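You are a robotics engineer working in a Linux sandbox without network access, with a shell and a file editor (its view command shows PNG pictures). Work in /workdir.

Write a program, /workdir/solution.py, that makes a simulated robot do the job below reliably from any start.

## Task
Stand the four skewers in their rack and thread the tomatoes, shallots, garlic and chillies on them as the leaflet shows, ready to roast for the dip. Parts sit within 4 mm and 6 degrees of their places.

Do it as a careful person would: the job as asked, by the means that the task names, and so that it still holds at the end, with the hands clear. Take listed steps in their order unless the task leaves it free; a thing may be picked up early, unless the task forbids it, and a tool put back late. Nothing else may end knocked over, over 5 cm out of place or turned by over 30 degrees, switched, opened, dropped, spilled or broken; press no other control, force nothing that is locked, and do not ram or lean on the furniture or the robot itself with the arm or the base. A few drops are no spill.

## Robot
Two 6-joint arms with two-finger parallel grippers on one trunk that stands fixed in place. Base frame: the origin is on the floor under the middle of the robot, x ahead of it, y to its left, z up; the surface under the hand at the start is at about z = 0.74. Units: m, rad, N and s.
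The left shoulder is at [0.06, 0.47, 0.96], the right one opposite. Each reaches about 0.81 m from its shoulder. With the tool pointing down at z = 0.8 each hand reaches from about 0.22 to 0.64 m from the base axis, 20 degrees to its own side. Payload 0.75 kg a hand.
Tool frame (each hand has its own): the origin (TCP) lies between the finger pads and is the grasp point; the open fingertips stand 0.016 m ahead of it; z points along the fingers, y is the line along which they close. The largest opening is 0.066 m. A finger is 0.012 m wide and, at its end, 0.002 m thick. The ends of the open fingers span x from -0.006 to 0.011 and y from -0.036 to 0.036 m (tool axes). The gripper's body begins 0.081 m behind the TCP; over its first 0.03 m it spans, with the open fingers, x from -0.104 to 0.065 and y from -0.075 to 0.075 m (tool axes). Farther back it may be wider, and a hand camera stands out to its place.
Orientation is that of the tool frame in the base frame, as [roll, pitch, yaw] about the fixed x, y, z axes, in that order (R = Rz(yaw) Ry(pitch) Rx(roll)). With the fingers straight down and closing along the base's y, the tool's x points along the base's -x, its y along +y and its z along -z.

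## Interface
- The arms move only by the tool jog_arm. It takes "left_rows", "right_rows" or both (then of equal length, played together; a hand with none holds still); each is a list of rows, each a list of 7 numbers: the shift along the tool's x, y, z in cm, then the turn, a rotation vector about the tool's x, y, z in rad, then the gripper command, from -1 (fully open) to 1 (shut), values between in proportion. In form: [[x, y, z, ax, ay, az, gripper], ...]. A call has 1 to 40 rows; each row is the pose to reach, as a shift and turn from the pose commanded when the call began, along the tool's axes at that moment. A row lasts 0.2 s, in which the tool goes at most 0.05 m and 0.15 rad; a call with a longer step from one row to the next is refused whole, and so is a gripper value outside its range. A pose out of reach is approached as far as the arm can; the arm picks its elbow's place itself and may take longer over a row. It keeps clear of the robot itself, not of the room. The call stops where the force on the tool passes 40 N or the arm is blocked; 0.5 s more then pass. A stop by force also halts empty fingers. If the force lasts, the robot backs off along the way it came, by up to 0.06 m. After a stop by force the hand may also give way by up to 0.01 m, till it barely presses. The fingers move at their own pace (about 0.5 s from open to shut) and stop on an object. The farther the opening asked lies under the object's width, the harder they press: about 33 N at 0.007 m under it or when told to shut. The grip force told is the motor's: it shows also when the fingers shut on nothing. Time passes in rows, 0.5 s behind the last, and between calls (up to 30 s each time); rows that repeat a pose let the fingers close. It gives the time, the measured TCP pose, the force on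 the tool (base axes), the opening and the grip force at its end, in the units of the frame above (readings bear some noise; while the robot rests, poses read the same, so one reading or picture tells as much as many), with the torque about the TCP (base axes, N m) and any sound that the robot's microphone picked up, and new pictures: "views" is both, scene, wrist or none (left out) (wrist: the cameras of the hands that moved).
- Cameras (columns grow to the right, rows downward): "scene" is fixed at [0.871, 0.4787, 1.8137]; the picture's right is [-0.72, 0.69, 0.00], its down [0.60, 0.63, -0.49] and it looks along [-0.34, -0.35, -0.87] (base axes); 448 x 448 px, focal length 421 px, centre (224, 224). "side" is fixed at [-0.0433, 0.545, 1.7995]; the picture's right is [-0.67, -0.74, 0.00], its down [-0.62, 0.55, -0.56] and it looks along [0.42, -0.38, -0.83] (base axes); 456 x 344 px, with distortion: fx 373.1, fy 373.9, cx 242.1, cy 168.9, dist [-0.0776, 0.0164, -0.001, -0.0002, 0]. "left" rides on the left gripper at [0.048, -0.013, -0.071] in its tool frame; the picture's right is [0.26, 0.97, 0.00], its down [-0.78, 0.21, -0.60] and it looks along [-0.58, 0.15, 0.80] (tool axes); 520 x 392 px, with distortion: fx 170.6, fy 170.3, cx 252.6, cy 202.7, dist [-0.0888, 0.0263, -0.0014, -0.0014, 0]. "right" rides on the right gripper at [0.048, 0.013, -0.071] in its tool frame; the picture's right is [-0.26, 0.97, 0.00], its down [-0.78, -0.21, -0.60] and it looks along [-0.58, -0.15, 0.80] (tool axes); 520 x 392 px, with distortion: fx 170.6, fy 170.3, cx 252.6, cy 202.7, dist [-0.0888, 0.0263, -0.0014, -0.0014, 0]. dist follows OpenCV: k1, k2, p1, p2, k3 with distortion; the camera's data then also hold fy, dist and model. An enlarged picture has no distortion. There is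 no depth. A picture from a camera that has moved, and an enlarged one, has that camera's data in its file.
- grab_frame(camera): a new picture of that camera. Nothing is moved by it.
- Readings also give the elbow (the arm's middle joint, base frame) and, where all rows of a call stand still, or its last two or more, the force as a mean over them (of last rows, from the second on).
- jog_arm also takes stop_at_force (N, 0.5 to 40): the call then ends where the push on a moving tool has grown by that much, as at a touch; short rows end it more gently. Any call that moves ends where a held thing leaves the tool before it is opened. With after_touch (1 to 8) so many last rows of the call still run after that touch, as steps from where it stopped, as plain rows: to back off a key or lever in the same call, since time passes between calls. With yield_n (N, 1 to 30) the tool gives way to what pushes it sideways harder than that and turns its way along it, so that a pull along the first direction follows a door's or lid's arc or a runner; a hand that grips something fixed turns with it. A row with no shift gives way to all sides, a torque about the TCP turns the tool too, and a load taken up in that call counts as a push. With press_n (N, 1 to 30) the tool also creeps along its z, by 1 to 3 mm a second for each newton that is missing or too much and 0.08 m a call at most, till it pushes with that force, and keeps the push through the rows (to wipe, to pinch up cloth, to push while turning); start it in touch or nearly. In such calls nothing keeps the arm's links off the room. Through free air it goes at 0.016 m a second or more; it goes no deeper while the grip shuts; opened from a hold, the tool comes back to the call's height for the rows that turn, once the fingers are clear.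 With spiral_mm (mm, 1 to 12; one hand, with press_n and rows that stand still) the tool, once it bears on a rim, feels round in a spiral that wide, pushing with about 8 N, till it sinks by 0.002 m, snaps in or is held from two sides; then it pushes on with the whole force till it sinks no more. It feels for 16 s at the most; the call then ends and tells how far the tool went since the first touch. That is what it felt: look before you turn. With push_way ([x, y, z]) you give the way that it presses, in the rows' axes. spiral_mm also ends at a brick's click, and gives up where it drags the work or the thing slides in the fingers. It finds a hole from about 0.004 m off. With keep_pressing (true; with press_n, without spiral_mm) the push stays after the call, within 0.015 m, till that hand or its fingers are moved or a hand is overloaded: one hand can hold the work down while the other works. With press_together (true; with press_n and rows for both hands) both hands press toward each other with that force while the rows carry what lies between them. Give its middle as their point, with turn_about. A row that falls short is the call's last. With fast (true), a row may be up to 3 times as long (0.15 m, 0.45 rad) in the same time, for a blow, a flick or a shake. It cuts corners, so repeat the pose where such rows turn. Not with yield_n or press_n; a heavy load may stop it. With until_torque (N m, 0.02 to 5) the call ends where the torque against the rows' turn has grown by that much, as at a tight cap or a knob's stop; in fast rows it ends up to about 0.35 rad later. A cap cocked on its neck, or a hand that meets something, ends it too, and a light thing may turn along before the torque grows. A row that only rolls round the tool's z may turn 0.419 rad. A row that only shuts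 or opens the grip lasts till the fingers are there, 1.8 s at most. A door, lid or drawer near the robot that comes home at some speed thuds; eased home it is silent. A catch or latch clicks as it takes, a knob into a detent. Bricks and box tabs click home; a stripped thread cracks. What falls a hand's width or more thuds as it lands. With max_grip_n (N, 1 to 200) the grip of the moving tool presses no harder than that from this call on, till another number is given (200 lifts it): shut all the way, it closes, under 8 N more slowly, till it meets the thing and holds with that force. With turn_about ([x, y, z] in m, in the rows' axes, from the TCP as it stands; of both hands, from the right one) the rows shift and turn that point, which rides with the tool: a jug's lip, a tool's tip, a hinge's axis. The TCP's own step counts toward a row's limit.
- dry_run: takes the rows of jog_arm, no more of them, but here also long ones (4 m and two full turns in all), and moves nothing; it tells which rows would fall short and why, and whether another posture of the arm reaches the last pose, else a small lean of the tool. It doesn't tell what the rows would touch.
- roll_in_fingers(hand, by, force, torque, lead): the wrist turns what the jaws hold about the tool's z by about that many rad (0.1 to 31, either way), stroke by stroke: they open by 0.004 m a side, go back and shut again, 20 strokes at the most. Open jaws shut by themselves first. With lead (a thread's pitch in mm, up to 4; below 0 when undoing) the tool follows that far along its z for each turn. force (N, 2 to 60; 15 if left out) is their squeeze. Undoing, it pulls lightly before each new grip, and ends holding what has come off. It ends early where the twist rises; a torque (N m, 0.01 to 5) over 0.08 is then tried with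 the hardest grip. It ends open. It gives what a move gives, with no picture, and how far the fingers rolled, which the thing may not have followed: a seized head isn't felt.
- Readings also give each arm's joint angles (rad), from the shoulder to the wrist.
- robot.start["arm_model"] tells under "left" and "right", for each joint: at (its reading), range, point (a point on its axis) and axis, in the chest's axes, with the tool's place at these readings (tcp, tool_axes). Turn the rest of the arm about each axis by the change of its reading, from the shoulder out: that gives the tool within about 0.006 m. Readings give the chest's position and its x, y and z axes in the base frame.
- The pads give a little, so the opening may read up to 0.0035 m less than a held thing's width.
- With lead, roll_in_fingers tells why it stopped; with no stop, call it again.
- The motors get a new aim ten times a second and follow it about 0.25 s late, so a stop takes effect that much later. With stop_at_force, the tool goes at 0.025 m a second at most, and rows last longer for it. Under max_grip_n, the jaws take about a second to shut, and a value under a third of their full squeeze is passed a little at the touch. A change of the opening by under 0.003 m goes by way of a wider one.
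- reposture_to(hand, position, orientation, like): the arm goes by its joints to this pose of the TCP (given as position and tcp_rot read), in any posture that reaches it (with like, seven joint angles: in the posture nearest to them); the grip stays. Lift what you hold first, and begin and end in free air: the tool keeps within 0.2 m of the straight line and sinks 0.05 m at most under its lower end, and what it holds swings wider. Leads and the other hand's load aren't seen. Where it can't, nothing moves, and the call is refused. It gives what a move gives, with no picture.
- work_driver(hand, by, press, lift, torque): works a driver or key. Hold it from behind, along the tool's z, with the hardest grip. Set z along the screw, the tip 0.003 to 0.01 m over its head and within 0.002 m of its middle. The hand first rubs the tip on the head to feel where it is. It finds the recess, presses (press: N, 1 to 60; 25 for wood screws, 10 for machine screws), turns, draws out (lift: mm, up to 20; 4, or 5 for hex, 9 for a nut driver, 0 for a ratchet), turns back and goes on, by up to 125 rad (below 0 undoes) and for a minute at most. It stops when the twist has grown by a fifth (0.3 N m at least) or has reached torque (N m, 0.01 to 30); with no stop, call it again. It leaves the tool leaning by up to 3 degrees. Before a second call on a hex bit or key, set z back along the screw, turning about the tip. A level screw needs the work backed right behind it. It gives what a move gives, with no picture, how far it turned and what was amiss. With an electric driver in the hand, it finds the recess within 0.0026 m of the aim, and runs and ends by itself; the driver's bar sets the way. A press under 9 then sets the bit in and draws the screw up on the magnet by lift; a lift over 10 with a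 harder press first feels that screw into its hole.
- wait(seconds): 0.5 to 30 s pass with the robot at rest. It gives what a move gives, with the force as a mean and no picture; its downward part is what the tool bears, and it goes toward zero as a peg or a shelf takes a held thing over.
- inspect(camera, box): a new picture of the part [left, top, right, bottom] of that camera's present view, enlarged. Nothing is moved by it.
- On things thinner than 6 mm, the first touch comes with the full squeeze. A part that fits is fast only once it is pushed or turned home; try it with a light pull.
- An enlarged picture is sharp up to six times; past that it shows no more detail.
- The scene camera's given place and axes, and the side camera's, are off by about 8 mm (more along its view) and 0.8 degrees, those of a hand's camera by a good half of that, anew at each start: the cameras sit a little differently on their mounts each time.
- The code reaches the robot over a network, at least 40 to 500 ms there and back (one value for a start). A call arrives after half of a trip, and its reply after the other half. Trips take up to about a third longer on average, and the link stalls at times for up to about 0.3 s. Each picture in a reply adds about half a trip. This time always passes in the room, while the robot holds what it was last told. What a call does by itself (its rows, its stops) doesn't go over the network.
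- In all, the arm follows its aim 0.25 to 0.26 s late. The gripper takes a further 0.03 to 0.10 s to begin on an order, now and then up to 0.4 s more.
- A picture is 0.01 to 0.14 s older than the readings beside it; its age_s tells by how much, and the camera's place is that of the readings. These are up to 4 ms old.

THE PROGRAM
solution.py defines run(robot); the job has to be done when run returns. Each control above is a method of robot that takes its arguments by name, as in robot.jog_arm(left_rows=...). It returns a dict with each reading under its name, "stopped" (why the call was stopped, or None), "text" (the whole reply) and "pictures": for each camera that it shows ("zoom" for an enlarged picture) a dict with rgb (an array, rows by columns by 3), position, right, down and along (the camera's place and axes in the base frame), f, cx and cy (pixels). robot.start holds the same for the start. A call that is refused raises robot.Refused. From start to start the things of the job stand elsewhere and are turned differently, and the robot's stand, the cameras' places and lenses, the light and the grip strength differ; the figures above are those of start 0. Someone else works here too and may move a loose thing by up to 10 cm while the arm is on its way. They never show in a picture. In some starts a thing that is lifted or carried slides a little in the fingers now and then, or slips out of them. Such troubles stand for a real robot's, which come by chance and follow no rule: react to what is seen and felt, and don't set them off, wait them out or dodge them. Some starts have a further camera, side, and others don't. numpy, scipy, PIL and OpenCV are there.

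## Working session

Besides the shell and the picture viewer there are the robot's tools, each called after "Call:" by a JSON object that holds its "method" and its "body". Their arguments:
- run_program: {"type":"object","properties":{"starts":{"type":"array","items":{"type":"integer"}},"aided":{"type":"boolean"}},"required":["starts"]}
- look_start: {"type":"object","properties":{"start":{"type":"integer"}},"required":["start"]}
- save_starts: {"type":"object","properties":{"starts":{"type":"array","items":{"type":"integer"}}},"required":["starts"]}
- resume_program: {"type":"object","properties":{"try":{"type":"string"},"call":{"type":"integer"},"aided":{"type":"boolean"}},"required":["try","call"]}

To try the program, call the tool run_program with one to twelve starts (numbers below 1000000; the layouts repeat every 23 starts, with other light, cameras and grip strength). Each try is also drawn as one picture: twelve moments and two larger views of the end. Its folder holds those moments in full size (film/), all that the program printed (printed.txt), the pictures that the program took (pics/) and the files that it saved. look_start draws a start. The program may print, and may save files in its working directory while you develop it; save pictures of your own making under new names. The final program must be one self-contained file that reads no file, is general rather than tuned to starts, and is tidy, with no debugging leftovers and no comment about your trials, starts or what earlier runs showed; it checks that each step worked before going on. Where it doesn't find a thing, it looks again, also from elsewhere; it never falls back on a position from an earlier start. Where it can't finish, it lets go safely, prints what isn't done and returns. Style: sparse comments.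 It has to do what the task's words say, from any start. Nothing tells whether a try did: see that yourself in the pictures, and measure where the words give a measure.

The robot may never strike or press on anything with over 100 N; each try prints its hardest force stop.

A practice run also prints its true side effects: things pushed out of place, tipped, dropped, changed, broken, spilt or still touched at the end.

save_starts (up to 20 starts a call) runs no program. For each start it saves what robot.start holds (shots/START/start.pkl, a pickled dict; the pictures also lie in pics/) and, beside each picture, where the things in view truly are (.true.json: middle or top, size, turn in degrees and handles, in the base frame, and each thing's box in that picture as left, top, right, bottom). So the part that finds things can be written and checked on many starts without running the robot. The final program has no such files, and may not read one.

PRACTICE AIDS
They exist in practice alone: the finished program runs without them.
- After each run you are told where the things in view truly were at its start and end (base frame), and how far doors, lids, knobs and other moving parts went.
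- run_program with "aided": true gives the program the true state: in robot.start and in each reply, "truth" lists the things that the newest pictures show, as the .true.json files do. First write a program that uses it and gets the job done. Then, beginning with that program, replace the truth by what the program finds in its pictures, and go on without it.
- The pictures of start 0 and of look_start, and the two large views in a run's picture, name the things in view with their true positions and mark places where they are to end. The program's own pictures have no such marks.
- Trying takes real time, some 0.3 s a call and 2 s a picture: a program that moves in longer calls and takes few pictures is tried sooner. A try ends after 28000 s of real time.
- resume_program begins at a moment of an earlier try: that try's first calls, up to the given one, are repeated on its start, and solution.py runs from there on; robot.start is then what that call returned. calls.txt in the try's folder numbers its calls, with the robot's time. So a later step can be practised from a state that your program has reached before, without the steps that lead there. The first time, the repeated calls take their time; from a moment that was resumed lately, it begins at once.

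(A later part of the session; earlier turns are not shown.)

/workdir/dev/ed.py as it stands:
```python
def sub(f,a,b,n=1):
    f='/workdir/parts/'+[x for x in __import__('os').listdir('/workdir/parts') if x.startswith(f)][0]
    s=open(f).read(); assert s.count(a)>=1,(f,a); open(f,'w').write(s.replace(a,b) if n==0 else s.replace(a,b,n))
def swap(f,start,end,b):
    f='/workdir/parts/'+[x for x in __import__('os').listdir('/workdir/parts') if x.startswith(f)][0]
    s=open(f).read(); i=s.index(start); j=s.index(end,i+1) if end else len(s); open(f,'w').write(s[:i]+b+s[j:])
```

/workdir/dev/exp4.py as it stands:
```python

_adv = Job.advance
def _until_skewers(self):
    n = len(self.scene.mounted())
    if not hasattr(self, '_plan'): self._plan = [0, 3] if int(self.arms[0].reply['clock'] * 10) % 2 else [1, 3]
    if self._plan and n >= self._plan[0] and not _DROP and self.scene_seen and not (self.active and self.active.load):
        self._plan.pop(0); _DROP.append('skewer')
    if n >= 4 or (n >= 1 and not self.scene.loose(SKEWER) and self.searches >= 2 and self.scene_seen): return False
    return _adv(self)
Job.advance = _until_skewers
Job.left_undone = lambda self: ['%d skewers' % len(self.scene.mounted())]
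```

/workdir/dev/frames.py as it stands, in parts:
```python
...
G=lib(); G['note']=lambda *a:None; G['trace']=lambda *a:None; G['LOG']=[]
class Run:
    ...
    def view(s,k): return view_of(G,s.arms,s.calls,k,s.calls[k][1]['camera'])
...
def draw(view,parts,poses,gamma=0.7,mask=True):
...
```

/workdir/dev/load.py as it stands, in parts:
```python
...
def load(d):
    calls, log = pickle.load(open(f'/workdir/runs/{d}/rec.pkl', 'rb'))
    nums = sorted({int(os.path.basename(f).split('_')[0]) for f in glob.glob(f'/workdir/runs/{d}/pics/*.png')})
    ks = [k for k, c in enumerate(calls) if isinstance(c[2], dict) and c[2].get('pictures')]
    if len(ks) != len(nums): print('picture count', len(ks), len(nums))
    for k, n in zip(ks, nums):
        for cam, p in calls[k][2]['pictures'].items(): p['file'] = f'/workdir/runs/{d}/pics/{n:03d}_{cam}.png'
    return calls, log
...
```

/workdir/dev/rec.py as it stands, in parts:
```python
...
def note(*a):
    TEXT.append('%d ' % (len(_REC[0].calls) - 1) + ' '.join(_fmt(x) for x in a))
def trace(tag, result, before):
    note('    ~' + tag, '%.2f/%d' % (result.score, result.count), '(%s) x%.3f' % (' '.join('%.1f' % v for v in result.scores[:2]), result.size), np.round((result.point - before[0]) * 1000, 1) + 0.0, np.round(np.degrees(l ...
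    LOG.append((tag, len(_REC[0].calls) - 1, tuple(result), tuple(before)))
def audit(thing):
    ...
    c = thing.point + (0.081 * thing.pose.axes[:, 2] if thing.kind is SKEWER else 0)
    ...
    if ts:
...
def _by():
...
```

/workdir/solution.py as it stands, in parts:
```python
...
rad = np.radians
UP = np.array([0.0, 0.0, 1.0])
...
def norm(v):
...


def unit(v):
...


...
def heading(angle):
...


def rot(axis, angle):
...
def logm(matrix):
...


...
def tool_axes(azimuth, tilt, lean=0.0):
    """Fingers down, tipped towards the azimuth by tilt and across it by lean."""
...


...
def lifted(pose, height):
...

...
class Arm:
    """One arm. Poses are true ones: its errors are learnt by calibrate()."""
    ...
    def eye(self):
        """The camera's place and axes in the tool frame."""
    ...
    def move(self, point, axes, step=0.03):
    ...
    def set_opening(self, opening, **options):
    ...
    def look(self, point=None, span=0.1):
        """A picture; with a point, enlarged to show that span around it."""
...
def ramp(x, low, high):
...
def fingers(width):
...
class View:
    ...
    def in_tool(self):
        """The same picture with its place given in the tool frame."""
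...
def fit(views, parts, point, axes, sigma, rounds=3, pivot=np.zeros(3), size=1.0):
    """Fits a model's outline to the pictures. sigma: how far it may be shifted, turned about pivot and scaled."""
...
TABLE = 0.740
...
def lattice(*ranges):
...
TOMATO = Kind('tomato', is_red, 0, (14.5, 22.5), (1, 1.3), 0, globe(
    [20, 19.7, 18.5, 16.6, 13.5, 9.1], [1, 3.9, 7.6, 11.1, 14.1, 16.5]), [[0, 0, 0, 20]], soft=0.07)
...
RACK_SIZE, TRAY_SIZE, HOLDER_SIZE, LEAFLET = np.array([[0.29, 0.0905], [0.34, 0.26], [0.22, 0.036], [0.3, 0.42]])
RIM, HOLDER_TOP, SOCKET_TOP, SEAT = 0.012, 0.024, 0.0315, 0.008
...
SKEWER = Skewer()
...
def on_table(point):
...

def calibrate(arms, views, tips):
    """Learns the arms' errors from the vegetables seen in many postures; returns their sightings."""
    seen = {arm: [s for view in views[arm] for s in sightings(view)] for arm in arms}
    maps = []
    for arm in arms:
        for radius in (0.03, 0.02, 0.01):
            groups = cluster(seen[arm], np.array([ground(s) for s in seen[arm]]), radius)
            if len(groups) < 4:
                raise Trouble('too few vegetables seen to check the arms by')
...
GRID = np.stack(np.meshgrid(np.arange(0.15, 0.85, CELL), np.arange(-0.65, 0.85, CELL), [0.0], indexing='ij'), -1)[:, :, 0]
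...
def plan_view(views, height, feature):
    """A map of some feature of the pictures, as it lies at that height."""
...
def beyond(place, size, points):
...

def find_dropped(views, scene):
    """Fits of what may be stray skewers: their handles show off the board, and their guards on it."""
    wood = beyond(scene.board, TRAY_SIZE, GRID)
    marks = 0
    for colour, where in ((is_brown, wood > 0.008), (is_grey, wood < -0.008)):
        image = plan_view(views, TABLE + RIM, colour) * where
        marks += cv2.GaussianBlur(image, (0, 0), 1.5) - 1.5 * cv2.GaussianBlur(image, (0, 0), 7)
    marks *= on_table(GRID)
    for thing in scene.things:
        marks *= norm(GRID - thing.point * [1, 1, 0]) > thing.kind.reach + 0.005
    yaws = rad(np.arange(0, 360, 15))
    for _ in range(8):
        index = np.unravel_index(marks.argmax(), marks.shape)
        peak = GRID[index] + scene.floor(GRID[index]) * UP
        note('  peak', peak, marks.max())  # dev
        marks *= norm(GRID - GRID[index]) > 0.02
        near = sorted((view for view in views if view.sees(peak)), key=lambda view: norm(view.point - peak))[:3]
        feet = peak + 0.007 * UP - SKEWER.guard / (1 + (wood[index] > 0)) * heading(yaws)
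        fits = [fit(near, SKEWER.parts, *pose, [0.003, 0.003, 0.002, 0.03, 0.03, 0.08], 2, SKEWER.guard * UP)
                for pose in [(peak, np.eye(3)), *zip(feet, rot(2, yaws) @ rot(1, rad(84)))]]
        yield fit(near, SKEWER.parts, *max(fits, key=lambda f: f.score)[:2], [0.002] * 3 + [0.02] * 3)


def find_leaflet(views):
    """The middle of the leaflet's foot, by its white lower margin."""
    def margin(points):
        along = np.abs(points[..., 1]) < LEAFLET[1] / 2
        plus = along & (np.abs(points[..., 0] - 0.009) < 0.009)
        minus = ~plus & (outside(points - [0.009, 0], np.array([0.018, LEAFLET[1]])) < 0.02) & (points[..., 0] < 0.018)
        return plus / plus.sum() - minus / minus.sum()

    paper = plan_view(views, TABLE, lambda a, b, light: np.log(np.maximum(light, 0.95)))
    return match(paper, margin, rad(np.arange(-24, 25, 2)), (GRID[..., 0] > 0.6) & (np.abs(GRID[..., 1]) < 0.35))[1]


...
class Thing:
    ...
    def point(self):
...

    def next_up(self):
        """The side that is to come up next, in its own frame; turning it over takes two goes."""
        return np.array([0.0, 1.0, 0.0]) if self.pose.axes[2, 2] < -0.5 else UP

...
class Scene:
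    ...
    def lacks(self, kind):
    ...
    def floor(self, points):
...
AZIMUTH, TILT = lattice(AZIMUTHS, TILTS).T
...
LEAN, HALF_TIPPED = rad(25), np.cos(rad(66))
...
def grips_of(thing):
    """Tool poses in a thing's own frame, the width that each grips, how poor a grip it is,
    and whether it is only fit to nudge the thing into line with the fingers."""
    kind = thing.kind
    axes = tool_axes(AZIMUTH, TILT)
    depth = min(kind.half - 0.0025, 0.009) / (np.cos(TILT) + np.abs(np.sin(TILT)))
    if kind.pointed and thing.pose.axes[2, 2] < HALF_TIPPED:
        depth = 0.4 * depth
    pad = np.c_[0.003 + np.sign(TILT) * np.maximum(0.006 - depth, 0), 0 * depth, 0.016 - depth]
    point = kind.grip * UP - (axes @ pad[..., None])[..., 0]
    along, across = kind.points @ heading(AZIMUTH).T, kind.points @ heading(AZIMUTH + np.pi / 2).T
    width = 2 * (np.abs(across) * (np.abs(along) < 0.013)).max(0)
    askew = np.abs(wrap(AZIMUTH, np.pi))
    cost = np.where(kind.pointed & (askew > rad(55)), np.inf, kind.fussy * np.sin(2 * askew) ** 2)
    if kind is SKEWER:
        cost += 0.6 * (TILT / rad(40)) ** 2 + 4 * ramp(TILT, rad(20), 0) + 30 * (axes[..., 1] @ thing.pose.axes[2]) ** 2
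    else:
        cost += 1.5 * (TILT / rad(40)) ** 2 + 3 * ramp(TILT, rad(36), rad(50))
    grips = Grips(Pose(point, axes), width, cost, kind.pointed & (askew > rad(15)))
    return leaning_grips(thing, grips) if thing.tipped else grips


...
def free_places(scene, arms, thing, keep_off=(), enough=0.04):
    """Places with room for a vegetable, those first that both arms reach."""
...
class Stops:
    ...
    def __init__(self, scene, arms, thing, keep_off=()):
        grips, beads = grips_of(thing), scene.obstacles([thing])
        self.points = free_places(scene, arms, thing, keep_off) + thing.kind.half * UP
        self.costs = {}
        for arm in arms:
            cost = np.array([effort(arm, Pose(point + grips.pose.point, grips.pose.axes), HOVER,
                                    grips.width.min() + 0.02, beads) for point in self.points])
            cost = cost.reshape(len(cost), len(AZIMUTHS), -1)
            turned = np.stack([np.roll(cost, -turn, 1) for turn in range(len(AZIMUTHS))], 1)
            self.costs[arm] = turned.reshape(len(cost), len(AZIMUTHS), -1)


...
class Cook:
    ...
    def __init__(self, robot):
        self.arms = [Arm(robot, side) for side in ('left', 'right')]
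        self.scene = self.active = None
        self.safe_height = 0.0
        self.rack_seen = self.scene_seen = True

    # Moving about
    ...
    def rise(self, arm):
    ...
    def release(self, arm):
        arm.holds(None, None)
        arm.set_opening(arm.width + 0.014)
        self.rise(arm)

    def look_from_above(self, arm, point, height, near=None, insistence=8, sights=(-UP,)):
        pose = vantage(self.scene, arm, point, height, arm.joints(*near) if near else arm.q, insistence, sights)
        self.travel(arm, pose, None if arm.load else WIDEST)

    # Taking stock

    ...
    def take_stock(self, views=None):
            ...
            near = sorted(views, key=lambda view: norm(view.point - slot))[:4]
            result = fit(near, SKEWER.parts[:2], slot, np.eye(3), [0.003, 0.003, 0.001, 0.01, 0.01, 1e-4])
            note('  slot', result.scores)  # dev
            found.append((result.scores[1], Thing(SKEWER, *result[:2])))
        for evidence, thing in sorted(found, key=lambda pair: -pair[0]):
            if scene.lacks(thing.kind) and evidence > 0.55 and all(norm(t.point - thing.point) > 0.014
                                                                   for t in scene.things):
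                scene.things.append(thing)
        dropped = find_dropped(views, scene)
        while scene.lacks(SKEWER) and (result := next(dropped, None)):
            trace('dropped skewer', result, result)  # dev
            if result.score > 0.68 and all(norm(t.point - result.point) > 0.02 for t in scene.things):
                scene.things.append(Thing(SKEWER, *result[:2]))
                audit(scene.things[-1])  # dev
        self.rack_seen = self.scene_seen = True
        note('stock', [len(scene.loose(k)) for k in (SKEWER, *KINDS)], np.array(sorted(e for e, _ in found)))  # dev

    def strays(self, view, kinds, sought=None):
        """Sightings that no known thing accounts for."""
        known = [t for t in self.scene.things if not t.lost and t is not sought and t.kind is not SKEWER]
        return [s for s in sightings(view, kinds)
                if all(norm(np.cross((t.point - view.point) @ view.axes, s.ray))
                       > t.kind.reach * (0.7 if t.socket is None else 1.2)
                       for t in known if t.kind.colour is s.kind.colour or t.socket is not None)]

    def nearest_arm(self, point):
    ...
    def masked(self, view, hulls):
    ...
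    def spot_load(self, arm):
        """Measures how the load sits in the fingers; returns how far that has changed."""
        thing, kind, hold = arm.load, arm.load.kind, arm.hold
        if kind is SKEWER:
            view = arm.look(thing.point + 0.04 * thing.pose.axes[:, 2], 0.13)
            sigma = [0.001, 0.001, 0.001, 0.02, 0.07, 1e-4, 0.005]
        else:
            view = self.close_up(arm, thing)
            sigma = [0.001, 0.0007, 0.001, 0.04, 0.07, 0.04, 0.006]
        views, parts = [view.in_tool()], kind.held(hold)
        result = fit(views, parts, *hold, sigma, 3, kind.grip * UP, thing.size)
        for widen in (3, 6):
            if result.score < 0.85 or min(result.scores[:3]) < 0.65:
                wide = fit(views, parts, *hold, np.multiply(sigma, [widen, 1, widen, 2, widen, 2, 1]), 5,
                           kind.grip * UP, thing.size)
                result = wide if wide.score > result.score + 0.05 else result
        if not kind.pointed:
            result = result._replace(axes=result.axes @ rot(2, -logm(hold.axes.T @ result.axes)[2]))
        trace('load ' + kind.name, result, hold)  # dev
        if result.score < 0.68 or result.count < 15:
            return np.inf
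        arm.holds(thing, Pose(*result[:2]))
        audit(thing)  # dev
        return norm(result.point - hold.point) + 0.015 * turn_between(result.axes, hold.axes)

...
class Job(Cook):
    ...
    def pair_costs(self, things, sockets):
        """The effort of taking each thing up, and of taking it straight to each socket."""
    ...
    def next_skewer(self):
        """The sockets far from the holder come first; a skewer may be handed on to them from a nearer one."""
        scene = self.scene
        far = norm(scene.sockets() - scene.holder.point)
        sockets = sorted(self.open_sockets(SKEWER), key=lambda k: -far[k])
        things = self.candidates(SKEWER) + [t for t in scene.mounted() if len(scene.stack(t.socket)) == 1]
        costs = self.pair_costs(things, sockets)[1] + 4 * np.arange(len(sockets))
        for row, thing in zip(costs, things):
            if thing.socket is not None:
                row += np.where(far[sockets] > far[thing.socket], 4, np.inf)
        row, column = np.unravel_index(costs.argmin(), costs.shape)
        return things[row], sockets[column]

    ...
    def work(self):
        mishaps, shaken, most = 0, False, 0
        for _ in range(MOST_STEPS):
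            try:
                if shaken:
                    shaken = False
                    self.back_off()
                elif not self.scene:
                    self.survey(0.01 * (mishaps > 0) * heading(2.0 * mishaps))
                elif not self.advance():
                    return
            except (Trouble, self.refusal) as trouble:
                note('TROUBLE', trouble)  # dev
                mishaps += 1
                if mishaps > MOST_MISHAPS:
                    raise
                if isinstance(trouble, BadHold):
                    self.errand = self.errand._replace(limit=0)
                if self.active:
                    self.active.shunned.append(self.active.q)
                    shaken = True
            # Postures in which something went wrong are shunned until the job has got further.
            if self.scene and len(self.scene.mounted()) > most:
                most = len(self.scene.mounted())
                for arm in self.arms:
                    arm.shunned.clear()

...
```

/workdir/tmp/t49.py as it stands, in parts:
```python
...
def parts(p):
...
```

View /workdir/tmp/o.png

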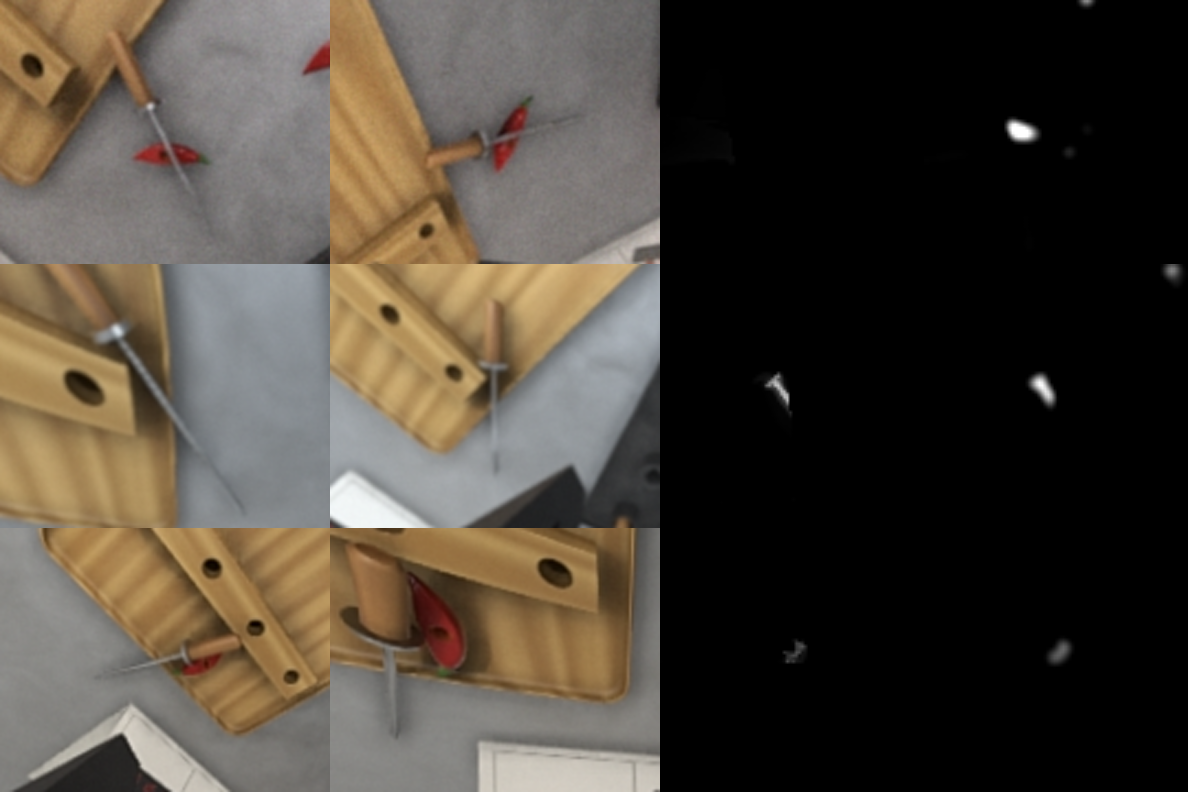

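```bash
cd /workdir && python - <<'EOF'
import sys; sys.path.insert(0,'dev')
from ed import *
swap('55', "def find_dropped(", "def find_leaflet(views):", '''def skewer_marks(views, scene):
    """Places where a stray skewer may be: its handle shows off the board, and its steel on it."""
    wood, marks, peaks = beyond(scene.board, TRAY_SIZE, GRID), 0, []
    for colour, where in ((is_brown, wood > 0.008), (is_grey, wood < -0.008)):
        image = plan_view(views, TABLE + RIM, colour) * where
        marks += cv2.GaussianBlur(image, (0, 0), 1.5) - 1.5 * cv2.GaussianBlur(image, (0, 0), 7)
    marks *= on_table(GRID) & (GRID[..., 1] > -0.55)
    for thing in scene.things:
        marks *= norm(GRID - thing.point * [1, 1, 0]) > {TOMATO: 0.028, SKEWER: 0.035}.get(thing.kind, 0.012)
    while len(peaks) < 5 and marks.max() > 0.05:
        peak = GRID[np.unravel_index(marks.argmax(), marks.shape)]
        note('  peak', peak, marks.max())  # dev
        marks *= norm(GRID - peak) > 0.04
        peaks.append(peak + scene.floor(peak) * UP)
    return peaks


''')
sub('50', "def calibrate(arms, views, tips):", '''def fit_stray(views, point):
    """Best fit of a skewer that stands or lies at a point."""
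    yaw, along = lattice(rad(np.arange(0, 360, 15)), [0.02, 0.035, 0.05, 0.065]).T
    lying = zip(point + 0.009 * UP - along[:, None] * heading(yaw), rot(2, yaw) @ rot(1, rad(86)))
    fits = [fit(views, SKEWER.parts, *pose, [0.003, 0.003, 0.003, 0.04, 0.04, 0.07], 2, SKEWER.guard * UP)
            for pose in [(point, np.eye(3)), *lying]]
    fits = [fit(views, SKEWER.parts, *f[:2], [0.003] * 3 + [0.03] * 3, 5, SKEWER.guard * UP)
            for f in sorted(fits, key=lambda f: -f.score)[:8]]
    return max(fits, key=lambda f: f.scores.mean())


def calibrate(arms, views, tips):''')
swap('80', "        dropped = find_dropped(views, scene)", "        self.rack_seen = self.scene_seen = True\n        note('stock'", '''        for point in skewer_marks(views, scene) if scene.lacks(SKEWER) else ():
            if scene.lacks(SKEWER):
                self.spot_stray(point)
''')
sub('80', "    def strays(self, view, kinds, sought=None):", '''    def spot_stray(self, point):
        """Looks closely for a skewer that has been dropped."""
        arm, views = self.nearest_arm(point), []
        for side in (1, -1):
            sight = unit(0.4 * side * unit(np.cross(point - arm.base, UP)) - UP)
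            self.look_from_above(arm, point, 0.96, None, 20, [sight])
            views.append(self.masked(arm.look(point, 0.24), []))
        result = fit_stray(views, point)
        trace('stray skewer', result, result)  # dev
        if result.score > 0.62 and all(norm(t.point - result.point) > 0.01 for t in self.scene.things):
            self.scene.things.append(Thing(SKEWER, *result[:2]))
            audit(self.scene.things[-1])  # dev

    def strays(self, view, kinds, sought=None):''')
# steeper grips on a lying skewer
swap('70', "    kind = thing.kind\n    axes = tool_axes(AZIMUTH, TILT)", "    if kind.pointed and thing.pose.axes[2, 2] < HALF_TIPPED:", '''    kind = thing.kind
    tilt = TILT + rad(20) * thing.fallen()
    axes = tool_axes(AZIMUTH, tilt)
    depth = min(kind.half - 0.0025, 0.009) / (np.cos(tilt) + np.abs(np.sin(tilt)))
''')
sub('70', "np.sign(TILT) * np.maximum(0.006 - depth, 0)", "np.sign(tilt) * np.maximum(0.006 - depth, 0)")
sub('70', "        cost += 0.6 * (TILT / rad(40)) ** 2 + 4 * ramp(TILT, rad(20), 0) + 30", "        cost += 0.6 * (tilt / rad(40)) ** 2 + 4 * ramp(tilt, rad(20), 0) + 30")
sub('70', "        cost += 1.5 * (TILT / rad(40)) ** 2 + 3 * ramp(TILT, rad(36), rad(50))", "        cost += 1.5 * (tilt / rad(40)) ** 2 + 3 * ramp(tilt, rad(36), rad(50))")
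sub('60', "    def next_up(self):", '''    def fallen(self):
        return self.kind is SKEWER and self.pose.axes[2, 2] < 0.7

    def next_up(self):''')
sub('80', """        costs = self.pair_costs(things, sockets)[1] + 4 * np.arange(len(sockets))
""", """        things = [t for t in things if t.fallen()] or things
        costs = self.pair_costs(things, sockets)[1] + 4 * np.arange(len(sockets))
""")
# a skewer that has slid far
sub('80', """        if not kind.pointed:
            result = result._replace(axes=result.axes @ rot(2, -logm(hold.axes.T @ result.axes)[2]))
""", """        if kind is SKEWER and result.score < 0.68:
            result = fit_slid([arm.look().in_tool()], hold)
        if not kind.pointed:
            result = result._replace(axes=result.axes @ rot(2, -logm(hold.axes.T @ result.axes)[2]))
""")
sub('50', "def calibrate(arms, views, tips):", '''def fit_slid(views, hold):
    """Best fit of a skewer that has slid or swung far in the fingers."""
    along, turn = lattice(np.arange(0.06, 0.16, 0.012), rad(np.arange(-40, 41, 10))).T
    pinch = np.cross(hold.axes[:, 2], np.cross(hold.point, hold.axes[:, 2]))
    fits = [fit(views, SKEWER.parts[:2], pinch - far * axes[:, 2], axes, [0.004, 0.001, 0.004, 0.02, 0.07, 1e-4], 4, far * UP)
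            for far, axes in zip(along, rot(1, turn) @ hold.axes)]
    return max(fits, key=lambda f: f.scores.min() * (f.count > 30))


def calibrate(arms, views, tips):''')
sub('80', """            self.rise(arm)
            thing.socket = None
        else:
            arm.move(*lifted(arm.pose(), 0.004))
""", """            self.rise(arm)
            thing.socket = None
            if kind is SKEWER:
                self.spot_load(arm)
        else:
            arm.move(*lifted(arm.pose(), 0.004))
""")
sub('80', "        if kind is SKEWER:\n            costs = {k:", "        if kind is SKEWER and limit > -4:\n            costs = {k:")
sub('80', "self.errand = self.errand._replace(limit=0)", "self.errand = self.errand._replace(limit=min(self.errand.limit, 0))")
sub('70', "free_places(scene, arms, thing, keep_off) + thing.kind.half * UP", "free_places(scene, arms, thing, keep_off) + (thing.kind is not SKEWER) * thing.kind.half * UP")
EOF
cat > dev/drop.py <<'EOF'

_DROP = []
_follow = Arm.follow
def _dropping(self, path):
    """Lets the load go part of the way through a carry, unknown to the program."""
    if self.load and self.load.kind.name in _DROP and 'travel' in _by() and len(path) > 5 and self.load.socket is None:
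        _DROP.remove(self.load.kind.name)
        k = 2 + int(self.reply['clock'] * 100) % (len(path) - 3)
        _follow(self, path[:k])
        note('DROP', self.load.kind.name, self.load.point)
        load, hold, self.load = self.load, self.hold, None
        self.set_opening(self.width + 0.012); self.opening = 0
        self.load, self.hold = load, hold
        if load.point[2] < 0.83 and load.kind is SKEWER: self.load = None; self.opening = self.width; self.move(*lifted(self.pose(), 0.06)); self.opening = 0; self.load = load
        path = path[k:]
    _follow(self, path)
Arm.follow = _dropping
EOF
cat parts/*.py dev/rec.py dev/drop.py dev/exp4.py > solution.py; python -c "import solution"
cat > tmp/t64.py <<'EOF'
import sys,time; sys.path.insert(0,'/workdir/dev')
from frames import *
r=Run('025_start6')
for t in [t for t in r.traces if t[1]=='load skewer'][:1]:
    ks=[k for k,c in enumerate(r.calls) if c[0]=='grab_frame' and k<t[0]][-1:]
    v=r.view(ks[0]).in_tool(); t0=time.time(); f=G['fit_slid']([v],t[3]); print(f.score,f.count,f.scores,f.point-t[3].point,time.time()-t0)
    cv2.imwrite('tmp/o.png',cv2.resize(draw(v,G['SKEWER'].parts[:2],[f,t[3]]),None,fx=1.5,fy=1.5))
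EOF
python tmp/t64.py
```

```text
0.4530165 39 [0.411  0.5019] [ 0.0463 -0.0003  0.0027] 1.250744104385376
```

View /workdir/tmp/o.png

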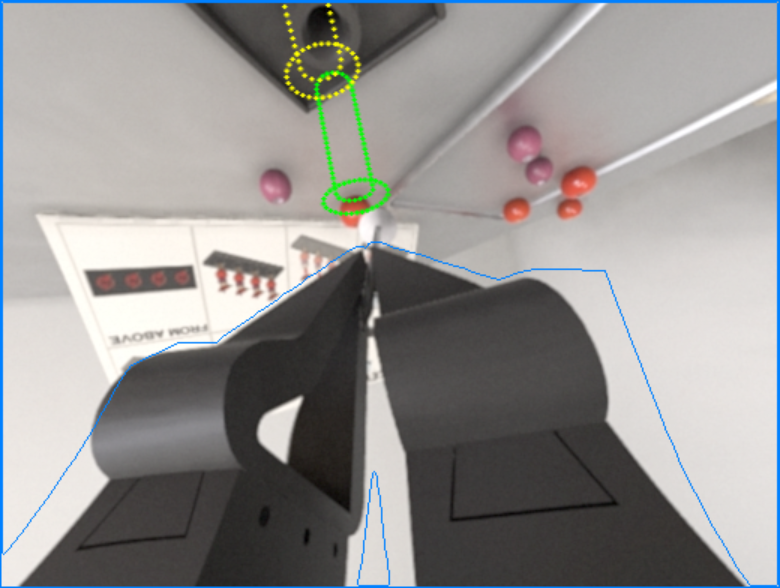

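```bash
cd /workdir && python - <<'EOF'
import sys; sys.path.insert(0,'dev')
from ed import *
swap('50', "def fit_slid(", "def calibrate(", "")
sub('80', """        if kind is SKEWER and result.score < 0.68:
            result = fit_slid([arm.look().in_tool()], hold)
""", "")
sub('80', """            if kind is SKEWER:
                self.spot_load(arm)
""", "")
EOF
cat parts/*.py dev/rec.py dev/drop.py dev/exp4.py > solution.py; python -c "import solution"
```

```text
(no output)
```

Call:
{"method": "run_program", "body": {"starts": [0,2,5,6,7,8,9,10], "aided": true}}

```text
start 0: the program ran to its end; ended at 1215 s after 621 calls; force stops 12, the hardest at 40 N; side effects: none; picture: runs/026_start0/film.png
truly, at the start (base frame, m): skewer rack middle [0.518, 0.068, 0.756], turned 1.0 degrees; skewer middle [0.528, -0.174, 0.826], turned -93.0 degrees; skewer middle [0.526, -0.234, 0.826], turned -93.0 degrees; skewer middle [0.523, -0.294, 0.826], turned -93.0 degrees; skewer middle [0.52, -0.354, 0.826], turned -93.0 degrees; small tomato middle [0.356, 0.547, 0.756], turned 93.0 degrees; small tomato middle [0.615, 0.573, 0.756], turned -161.0 degrees; small tomato middle [0.583, 0.329, 0.761], turned 130.0 degrees; small tomato middle [0.472, 0.278, 0.761], turned -63.0 degrees; shallot middle [0.32, 0.465, 0.758], turned -168.0 degrees; shallot middle [0.337, 0.128, 0.753], turned 10.0 degrees; shallot middle [0.461, 0.433, 0.758], turned 179.0 degrees; shallot middle [0.308, 0.185, 0.753], turned -10.0 degrees; garlic clove middle [0.317, -0.044, 0.748], turned -136.0 degrees; garlic clove middle [0.669, 0.266, 0.748], turned -86.0 degrees; garlic clove middle [0.676, 0.403, 0.748], turned -43.0 degrees
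truly, at the end (base frame, m): skewer rack middle [0.434, 0.038, 0.756], turned 3.0 degrees; skewer middle [0.329, 0.033, 0.829], turned 116.0 degrees; skewer middle [0.542, -0.022, 0.755], turned -42.0 degrees; skewer middle [0.538, 0.043, 0.829], turned -148.0 degrees; skewer middle [0.398, 0.036, 0.829], turned -51.0 degrees; small tomato middle [0.356, 0.547, 0.756], turned 93.0 degrees; small tomato middle [0.615, 0.573, 0.756], turned -161.0 degrees; small tomato middle [0.583, 0.329, 0.761], turned 130.0 degrees; small tomato middle [0.472, 0.278, 0.761], turned -63.0 degrees; shallot middle [0.32, 0.465, 0.758], turned -168.0 degrees; shallot middle [0.337, 0.128, 0.753], turned 10.0 degrees; shallot middle [0.461, 0.433, 0.758], turned 179.0 degrees; shallot middle [0.308, 0.185, 0.753], turned -10.0 degrees; garlic clove middle [0.317, -0.044, 0.748], turned -136.0 degrees; garlic clove middle [0.669, 0.266, 0.748], turned -86.0 degrees; garlic clove middle [0.676, 0.403, 0.748], turned -43.0 degrees
Gave up: Trouble('the fingers did not get down to the skewer')
Not done: 3 skewers
troubles 26

start 2: the program ran to its end; ended at 879 s after 454 calls; force stops 0; side effects: none; picture: runs/026_start2/film.png
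truly, at the start (base frame, m): skewer rack middle [0.416, 0.027, 0.756], turned 166.0 degrees; skewer middle [0.533, -0.217, 0.826], turned -83.0 degrees; skewer middle [0.54, -0.276, 0.826], turned -83.0 degrees; skewer middle [0.548, -0.336, 0.826], turned -83.0 degrees; skewer middle [0.556, -0.395, 0.826], turned -83.0 degrees; small tomato middle [0.323, 0.49, 0.756], turned 49.0 degrees; small tomato middle [0.472, 0.532, 0.756], turned -79.0 degrees; small tomato middle [0.65, 0.159, 0.756], turned -69.0 degrees; small tomato middle [0.332, 0.375, 0.761], turned 148.0 degrees; shallot middle [0.395, 0.206, 0.758], turned -8.0 degrees; shallot middle [0.432, 0.256, 0.758], turned 81.0 degrees; shallot middle [0.661, 0.487, 0.753], turned 152.0 degrees; shallot middle [0.482, 0.302, 0.758], turned -144.0 degrees; garlic clove middle [0.266, 0.318, 0.748], turned -17.0 degrees; garlic clove middle [0.268, 0.4, 0.748], turned -72.0 degrees; garlic clove middle [0.489, 0.379, 0.753], turned 132.0 degrees
truly, at the end (base frame, m): skewer rack middle [0.413, 0.082, 0.756], turned -174.0 degrees; skewer middle [0.448, 0.086, 0.829], turned 4.0 degrees; skewer middle [0.557, -0.117, 0.755], turned -54.0 degrees; skewer middle [0.378, 0.078, 0.829], turned -4.0 degrees; skewer middle [0.309, 0.071, 0.829], turned -69.0 degrees; small tomato middle [0.323, 0.49, 0.756], turned 49.0 degrees; small tomato middle [0.472, 0.532, 0.756], turned -79.0 degrees; small tomato middle [0.65, 0.159, 0.756], turned -69.0 degrees; small tomato middle [0.332, 0.375, 0.761], turned 148.0 degrees; shallot middle [0.395, 0.206, 0.758], turned -8.0 degrees; shallot middle [0.432, 0.256, 0.758], turned 81.0 degrees; shallot middle [0.661, 0.487, 0.753], turned 152.0 degrees; shallot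 middle [0.482, 0.302, 0.758], turned -144.0 degrees; garlic clove middle [0.266, 0.318, 0.748], turned -17.0 degrees; garlic clove middle [0.268, 0.4, 0.748], turned -72.0 degrees; garlic clove middle [0.489, 0.379, 0.753], turned 132.0 degrees
Gave up: Trouble('no way to bring a skewer to its place')
Not done: 3 skewers
troubles 26

start 5: the program ran to its end; ended at 854 s after 419 calls; force stops 0; side effects: none; picture: runs/026_start5/film.png
truly, at the start (base frame, m): skewer rack middle [0.561, 0.021, 0.756], turned 9.0 degrees; skewer middle [0.572, -0.119, 0.826], turned -87.0 degrees; skewer middle [0.576, -0.179, 0.826], turned -87.0 degrees; skewer middle [0.579, -0.239, 0.826], turned -87.0 degrees; skewer middle [0.582, -0.298, 0.826], turned -87.0 degrees; small tomato middle [0.361, 0.248, 0.756], turned -7.0 degrees; small tomato middle [0.583, 0.581, 0.756], turned 70.0 degrees; small tomato middle [0.756, 0.346, 0.756], turned -88.0 degrees; small tomato middle [0.369, 0.575, 0.756], turned -114.0 degrees; shallot middle [0.524, 0.183, 0.753], turned -162.0 degrees; shallot middle [0.364, 0.179, 0.753], turned 171.0 degrees; shallot middle [0.667, 0.153, 0.753], turned -114.0 degrees; shallot middle [0.659, 0.331, 0.758], turned -3.0 degrees; garlic clove middle [0.468, 0.335, 0.753], turned 78.0 degrees; garlic clove middle [0.424, 0.179, 0.748], turned -140.0 degrees; garlic clove middle [0.444, 0.414, 0.753], turned 78.0 degrees
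truly, at the end (base frame, m): skewer rack middle [0.459, 0.044, 0.756], turned 25.0 degrees; skewer middle [0.427, 0.028, 0.829], turned -1.0 degrees; skewer middle [0.365, -0.001, 0.829], turned 137.0 degrees; skewer middle [0.42, -0.211, 0.76], turned -150.0 degrees; skewer middle [0.554, 0.089, 0.829], turned -90.0 degrees; small tomato middle [0.361, 0.248, 0.756], turned -7.0 degrees; small tomato middle [0.583, 0.581, 0.756], turned 70.0 degrees; small tomato middle [0.756, 0.346, 0.756], turned -88.0 degrees; small tomato middle [0.369, 0.575, 0.756], turned -114.0 degrees; shallot middle [0.524, 0.183, 0.753], turned -162.0 degrees; shallot middle [0.364, 0.179, 0.753], turned 171.0 degrees; shallot middle [0.667, 0.153, 0.753], turned -114.0 degrees; shallot middle [0.659, 0.331, 0.758], turned -3.0 degrees; garlic clove middle [0.468, 0.335, 0.753], turned 78.0 degrees; garlic clove middle [0.424, 0.179, 0.748], turned -140.0 degrees; garlic clove middle [0.444, 0.414, 0.753], turned 78.0 degrees
Not done: 3 skewers
troubles 1

start 6: the program ran to its end; ended at 1551 s after 691 calls; force stops 0; side effects: none; picture: runs/026_start6/film.png
truly, at the start (base frame, m): skewer rack middle [0.542, 0.049, 0.756], turned -92.0 degrees; skewer middle [0.587, -0.195, 0.826], turned -91.0 degrees; skewer middle [0.586, -0.255, 0.826], turned -91.0 degrees; skewer middle [0.584, -0.315, 0.826], turned -91.0 degrees; skewer middle [0.583, -0.375, 0.826], turned -91.0 degrees; small tomato middle [0.544, 0.459, 0.761], turned 153.0 degrees; small tomato middle [0.602, 0.591, 0.756], turned 1.0 degrees; small tomato middle [0.627, 0.454, 0.761], turned -132.0 degrees; small tomato middle [0.687, 0.21, 0.756], turned -34.0 degrees; shallot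 middle [0.551, 0.371, 0.758], turned -88.0 degrees; shallot middle [0.655, 0.115, 0.753], turned 27.0 degrees; shallot middle [0.386, 0.1, 0.753], turned 69.0 degrees; shallot middle [0.531, 0.302, 0.758], turned 96.0 degrees; garlic clove middle [0.345, -0.02, 0.748], turned -114.0 degrees; garlic clove middle [0.447, 0.084, 0.748], turned -158.0 degrees; garlic clove middle [0.333, 0.125, 0.748], turned -132.0 degrees
truly, at the end (base frame, m): skewer rack middle [0.464, 0.017, 0.756], turned -124.0 degrees; skewer middle [0.484, 0.046, 0.829], turned -2.0 degrees; skewer middle [0.445, -0.011, 0.829], turned -83.0 degrees; skewer middle [0.405, -0.07, 0.829], turned -171.0 degrees; skewer middle [0.523, 0.104, 0.829], turned -114.0 degrees; small tomato middle [0.544, 0.459, 0.761], turned 153.0 degrees; small tomato middle [0.602, 0.591, 0.756], turned 1.0 degrees; small tomato middle [0.627, 0.454, 0.761], turned -132.0 degrees; small tomato middle [0.687, 0.21, 0.756], turned -34.0 degrees; shallot middle [0.551, 0.371, 0.758], turned -88.0 degrees; shallot middle [0.655, 0.115, 0.753], turned 27.0 degrees; shallot middle [0.386, 0.1, 0.753], turned 69.0 degrees; shallot middle [0.531, 0.302, 0.758], turned 96.0 degrees; garlic clove middle [0.345, -0.02, 0.748], turned -114.0 degrees; garlic clove middle [0.441, 0.086, 0.748], turned -146.0 degrees; garlic clove middle [0.333, 0.125, 0.748], turned -132.0 degrees
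Not done: 4 skewers
troubles 8

start 7: the program ran to its end; ended at 1042 s after 459 calls; force stops 0; side effects: none; picture: runs/026_start7/film.png
truly, at the start (base frame, m): skewer rack middle [0.475, 0.12, 0.756], turned -173.0 degrees; skewer middle [0.582, -0.11, 0.826], turned -90.0 degrees; skewer middle [0.582, -0.17, 0.826], turned -90.0 degrees; skewer middle [0.582, -0.23, 0.826], turned -90.0 degrees; skewer middle [0.582, -0.29, 0.826], turned -90.0 degrees; small tomato middle [0.486, 0.599, 0.756], turned -3.0 degrees; small tomato middle [0.36, 0.496, 0.761], turned 26.0 degrees; small tomato middle [0.316, 0.425, 0.756], turned 165.0 degrees; small tomato middle [0.696, 0.3, 0.757], turned -129.0 degrees; shallot middle [0.633, 0.354, 0.758], turned 4.0 degrees; shallot middle [0.647, 0.422, 0.758], turned 88.0 degrees; shallot middle [0.544, 0.253, 0.753], turned -132.0 degrees; shallot middle [0.61, 0.256, 0.753], turned -92.0 degrees; garlic clove middle [0.442, 0.272, 0.748], turned 2.0 degrees; garlic clove middle [0.756, 0.616, 0.748], turned 75.0 degrees; garlic clove middle [0.575, 0.386, 0.753], turned -62.0 degrees
truly, at the end (base frame, m): skewer rack middle [0.47, 0.039, 0.756], turned -153.0 degrees; skewer middle [0.665, -0.129, 0.761], turned 109.0 degrees; skewer middle [0.439, 0.024, 0.829], turned -50.0 degrees; skewer middle [0.377, -0.008, 0.829], turned 120.0 degrees; skewer middle [0.564, 0.087, 0.829], turned -39.0 degrees; small tomato middle [0.486, 0.599, 0.756], turned -3.0 degrees; small tomato middle [0.36, 0.496, 0.761], turned 26.0 degrees; small tomato middle [0.316, 0.425, 0.756], turned 165.0 degrees; small tomato middle [0.696, 0.3, 0.757], turned -129.0 degrees; shallot middle [0.633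, 0.354, 0.758], turned 4.0 degrees; shallot middle [0.647, 0.422, 0.758], turned 88.0 degrees; shallot middle [0.544, 0.253, 0.753], turned -132.0 degrees; shallot middle [0.61, 0.256, 0.753], turned -92.0 degrees; garlic clove middle [0.442, 0.272, 0.748], turned 2.0 degrees; garlic clove middle [0.756, 0.616, 0.748], turned 75.0 degrees; garlic clove middle [0.575, 0.386, 0.753], turned -62.0 degrees
Not done: 3 skewers
troubles 2

start 8: the program ran to its end; ended at 803 s after 413 calls; force stops 0; side effects: none; picture: runs/026_start8/film.png
truly, at the start (base frame, m): skewer rack middle [0.477, 0.15, 0.756], turned -90.0 degrees; skewer middle [0.527, -0.08, 0.826], turned -90.0 degrees; skewer middle [0.527, -0.14, 0.826], turned -90.0 degrees; skewer middle [0.527, -0.2, 0.826], turned -90.0 degrees; skewer middle [0.527, -0.26, 0.826], turned -90.0 degrees; small tomato middle [0.368, 0.642, 0.756], turned -39.0 degrees; small tomato middle [0.597, 0.309, 0.756], turned 149.0 degrees; small tomato middle [0.357, 0.485, 0.761], turned 161.0 degrees; small tomato middle [0.597, 0.462, 0.761], turned -18.0 degrees; shallot middle [0.578, 0.691, 0.753], turned -174.0 degrees; shallot middle [0.419, 0.47, 0.758], turned -102.0 degrees; shallot middle [0.509, 0.662, 0.753], turned -159.0 degrees; shallot middle [0.31, 0.212, 0.753], turned 104.0 degrees; garlic clove middle [0.388, 0.31, 0.748], turned 171.0 degrees; garlic clove middle [0.292, 0.038, 0.748], turned 42.0 degrees; garlic clove middle [0.592, 0.082, 0.748], turned 76.0 degrees
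truly, at the end (base frame, m): skewer rack middle [0.391, 0.124, 0.756], turned -61.0 degrees; skewer middle [0.34, 0.216, 0.829], turned -69.0 degrees; skewer middle [0.408, 0.094, 0.829], turned -42.0 degrees; skewer middle [0.442, 0.032, 0.829], turned -145.0 degrees; skewer middle [0.374, 0.155, 0.829], turned -83.0 degrees; small tomato middle [0.368, 0.642, 0.756], turned -39.0 degrees; small tomato middle [0.597, 0.309, 0.756], turned 149.0 degrees; small tomato middle [0.357, 0.485, 0.761], turned 161.0 degrees; small tomato middle [0.597, 0.462, 0.761], turned -18.0 degrees; shallot middle [0.578, 0.691, 0.753], turned -174.0 degrees; shallot middle [0.419, 0.47, 0.758], turned -102.0 degrees; shallot middle [0.509, 0.662, 0.753], turned -159.0 degrees; shallot middle [0.327, 0.002, 0.753], turned 91.0 degrees; garlic clove middle [0.388, 0.31, 0.748], turned 171.0 degrees; garlic clove middle [0.292, 0.038, 0.748], turned 42.0 degrees; garlic clove middle [0.592, 0.082, 0.748], turned 76.0 degrees
Not done: 4 skewers
troubles 2

start 9: the program ran to its end; ended at 768 s after 394 calls; force stops 0; side effects: none; picture: runs/026_start9/film.png
truly, at the start (base frame, m): skewer rack middle [0.488, 0.023, 0.756], turned -88.0 degrees; skewer middle [0.527, -0.18, 0.826], turned -90.0 degrees; skewer middle [0.527, -0.24, 0.826], turned -90.0 degrees; skewer middle [0.527, -0.3, 0.826], turned -90.0 degrees; skewer middle [0.527, -0.36, 0.826], turned -90.0 degrees; small tomato middle [0.565, 0.575, 0.756], turned 88.0 degrees; small tomato middle [0.383, 0.169, 0.756], turned 95.0 degrees; small tomato middle [0.403, 0.367, 0.761], turned 41.0 degrees; small tomato middle [0.493, 0.334, 0.761], turned -171.0 degrees; shallot middle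 [0.434, 0.543, 0.753], turned -92.0 degrees; shallot middle [0.704, 0.419, 0.753], turned -33.0 degrees; shallot middle [0.684, 0.32, 0.753], turned 88.0 degrees; shallot middle [0.607, 0.142, 0.753], turned -54.0 degrees; garlic clove middle [0.566, 0.286, 0.753], turned -141.0 degrees; garlic clove middle [0.342, 0.096, 0.748], turned 147.0 degrees; garlic clove middle [0.331, 0.529, 0.748], turned -15.0 degrees
truly, at the end (base frame, m): skewer rack middle [0.441, 0.042, 0.756], turned -111.0 degrees; skewer middle [0.404, -0.057, 0.829], turned -14.0 degrees; skewer middle [0.429, 0.009, 0.829], turned -87.0 degrees; skewer middle [0.453, 0.074, 0.829], turned 158.0 degrees; skewer middle [0.478, 0.14, 0.829], turned -139.0 degrees; small tomato middle [0.565, 0.575, 0.756], turned 88.0 degrees; small tomato middle [0.383, 0.169, 0.756], turned 95.0 degrees; small tomato middle [0.403, 0.367, 0.761], turned 41.0 degrees; small tomato middle [0.493, 0.334, 0.761], turned -171.0 degrees; shallot middle [0.434, 0.543, 0.753], turned -92.0 degrees; shallot middle [0.704, 0.419, 0.753], turned -33.0 degrees; shallot middle [0.684, 0.32, 0.753], turned 88.0 degrees; shallot middle [0.607, 0.142, 0.753], turned -54.0 degrees; garlic clove middle [0.566, 0.286, 0.753], turned -141.0 degrees; garlic clove middle [0.342, 0.096, 0.748], turned 147.0 degrees; garlic clove middle [0.331, 0.529, 0.748], turned -15.0 degrees
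Not done: 4 skewers
troubles 8

start 10: the program ran to its end; ended at 867 s after 438 calls; force stops 0; side effects: none; picture: runs/026_start10/film.png
truly, at the start (base frame, m): skewer rack middle [0.612, 0.042, 0.756], turned -177.0 degrees; skewer middle [0.631, -0.219, 0.826], turned -95.0 degrees; skewer middle [0.626, -0.278, 0.826], turned -95.0 degrees; skewer middle [0.62, -0.338, 0.826], turned -95.0 degrees; skewer middle [0.615, -0.398, 0.826], turned -95.0 degrees; small tomato middle [0.514, 0.297, 0.761], turned -59.0 degrees; small tomato middle [0.408, 0.421, 0.761], turned -67.0 degrees; small tomato middle [0.676, 0.154, 0.756], turned -139.0 degrees; small tomato middle [0.57, 0.161, 0.756], turned -66.0 degrees; shallot middle [0.416, 0.022, 0.753], turned 123.0 degrees; shallot middle [0.433, 0.142, 0.753], turned -4.0 degrees; shallot middle [0.507, 0.167, 0.753], turned -169.0 degrees; shallot middle [0.527, 0.433, 0.758], turned 79.0 degrees; garlic clove middle [0.61, 0.319, 0.753], turned 52.0 degrees; garlic clove middle [0.735, 0.282, 0.748], turned -118.0 degrees; garlic clove middle [0.587, 0.498, 0.748], turned -108.0 degrees
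truly, at the end (base frame, m): skewer rack middle [0.469, 0.015, 0.756], turned -134.0 degrees; skewer middle [0.645, -0.125, 0.755], turned -91.0 degrees; skewer middle [0.494, 0.04, 0.829], turned -28.0 degrees; skewer middle [0.445, -0.01, 0.829], turned -84.0 degrees; skewer middle [0.542, 0.091, 0.829], turned -65.0 degrees; small tomato middle [0.514, 0.297, 0.761], turned -59.0 degrees; small tomato middle [0.408, 0.421, 0.761], turned -67.0 degrees; small tomato middle [0.676, 0.154, 0.756], turned -139.0 degrees; small tomato middle [0.388, 0.119, 0.756], turned 34.0 degrees; shallot middle [0.387, 0.06, 0.753], turned 1.0 degrees; shallot middle [0.433, 0.142, 0.753], turned -4.0 degrees; shallot middle [0.507, 0.167, 0.753], turned -169.0 degrees; shallot middle [0.527, 0.433, 0.758], turned 79.0 degrees; garlic clove middle [0.61, 0.319, 0.753], turned 52.0 degrees; garlic clove middle [0.735, 0.282, 0.748], turned -118.0 degrees; garlic clove middle [0.587, 0.498, 0.748], turned -108.0 degrees
Gave up: Trouble('no way to bring a skewer to its place')
Not done: 3 skewers
troubles 26
```

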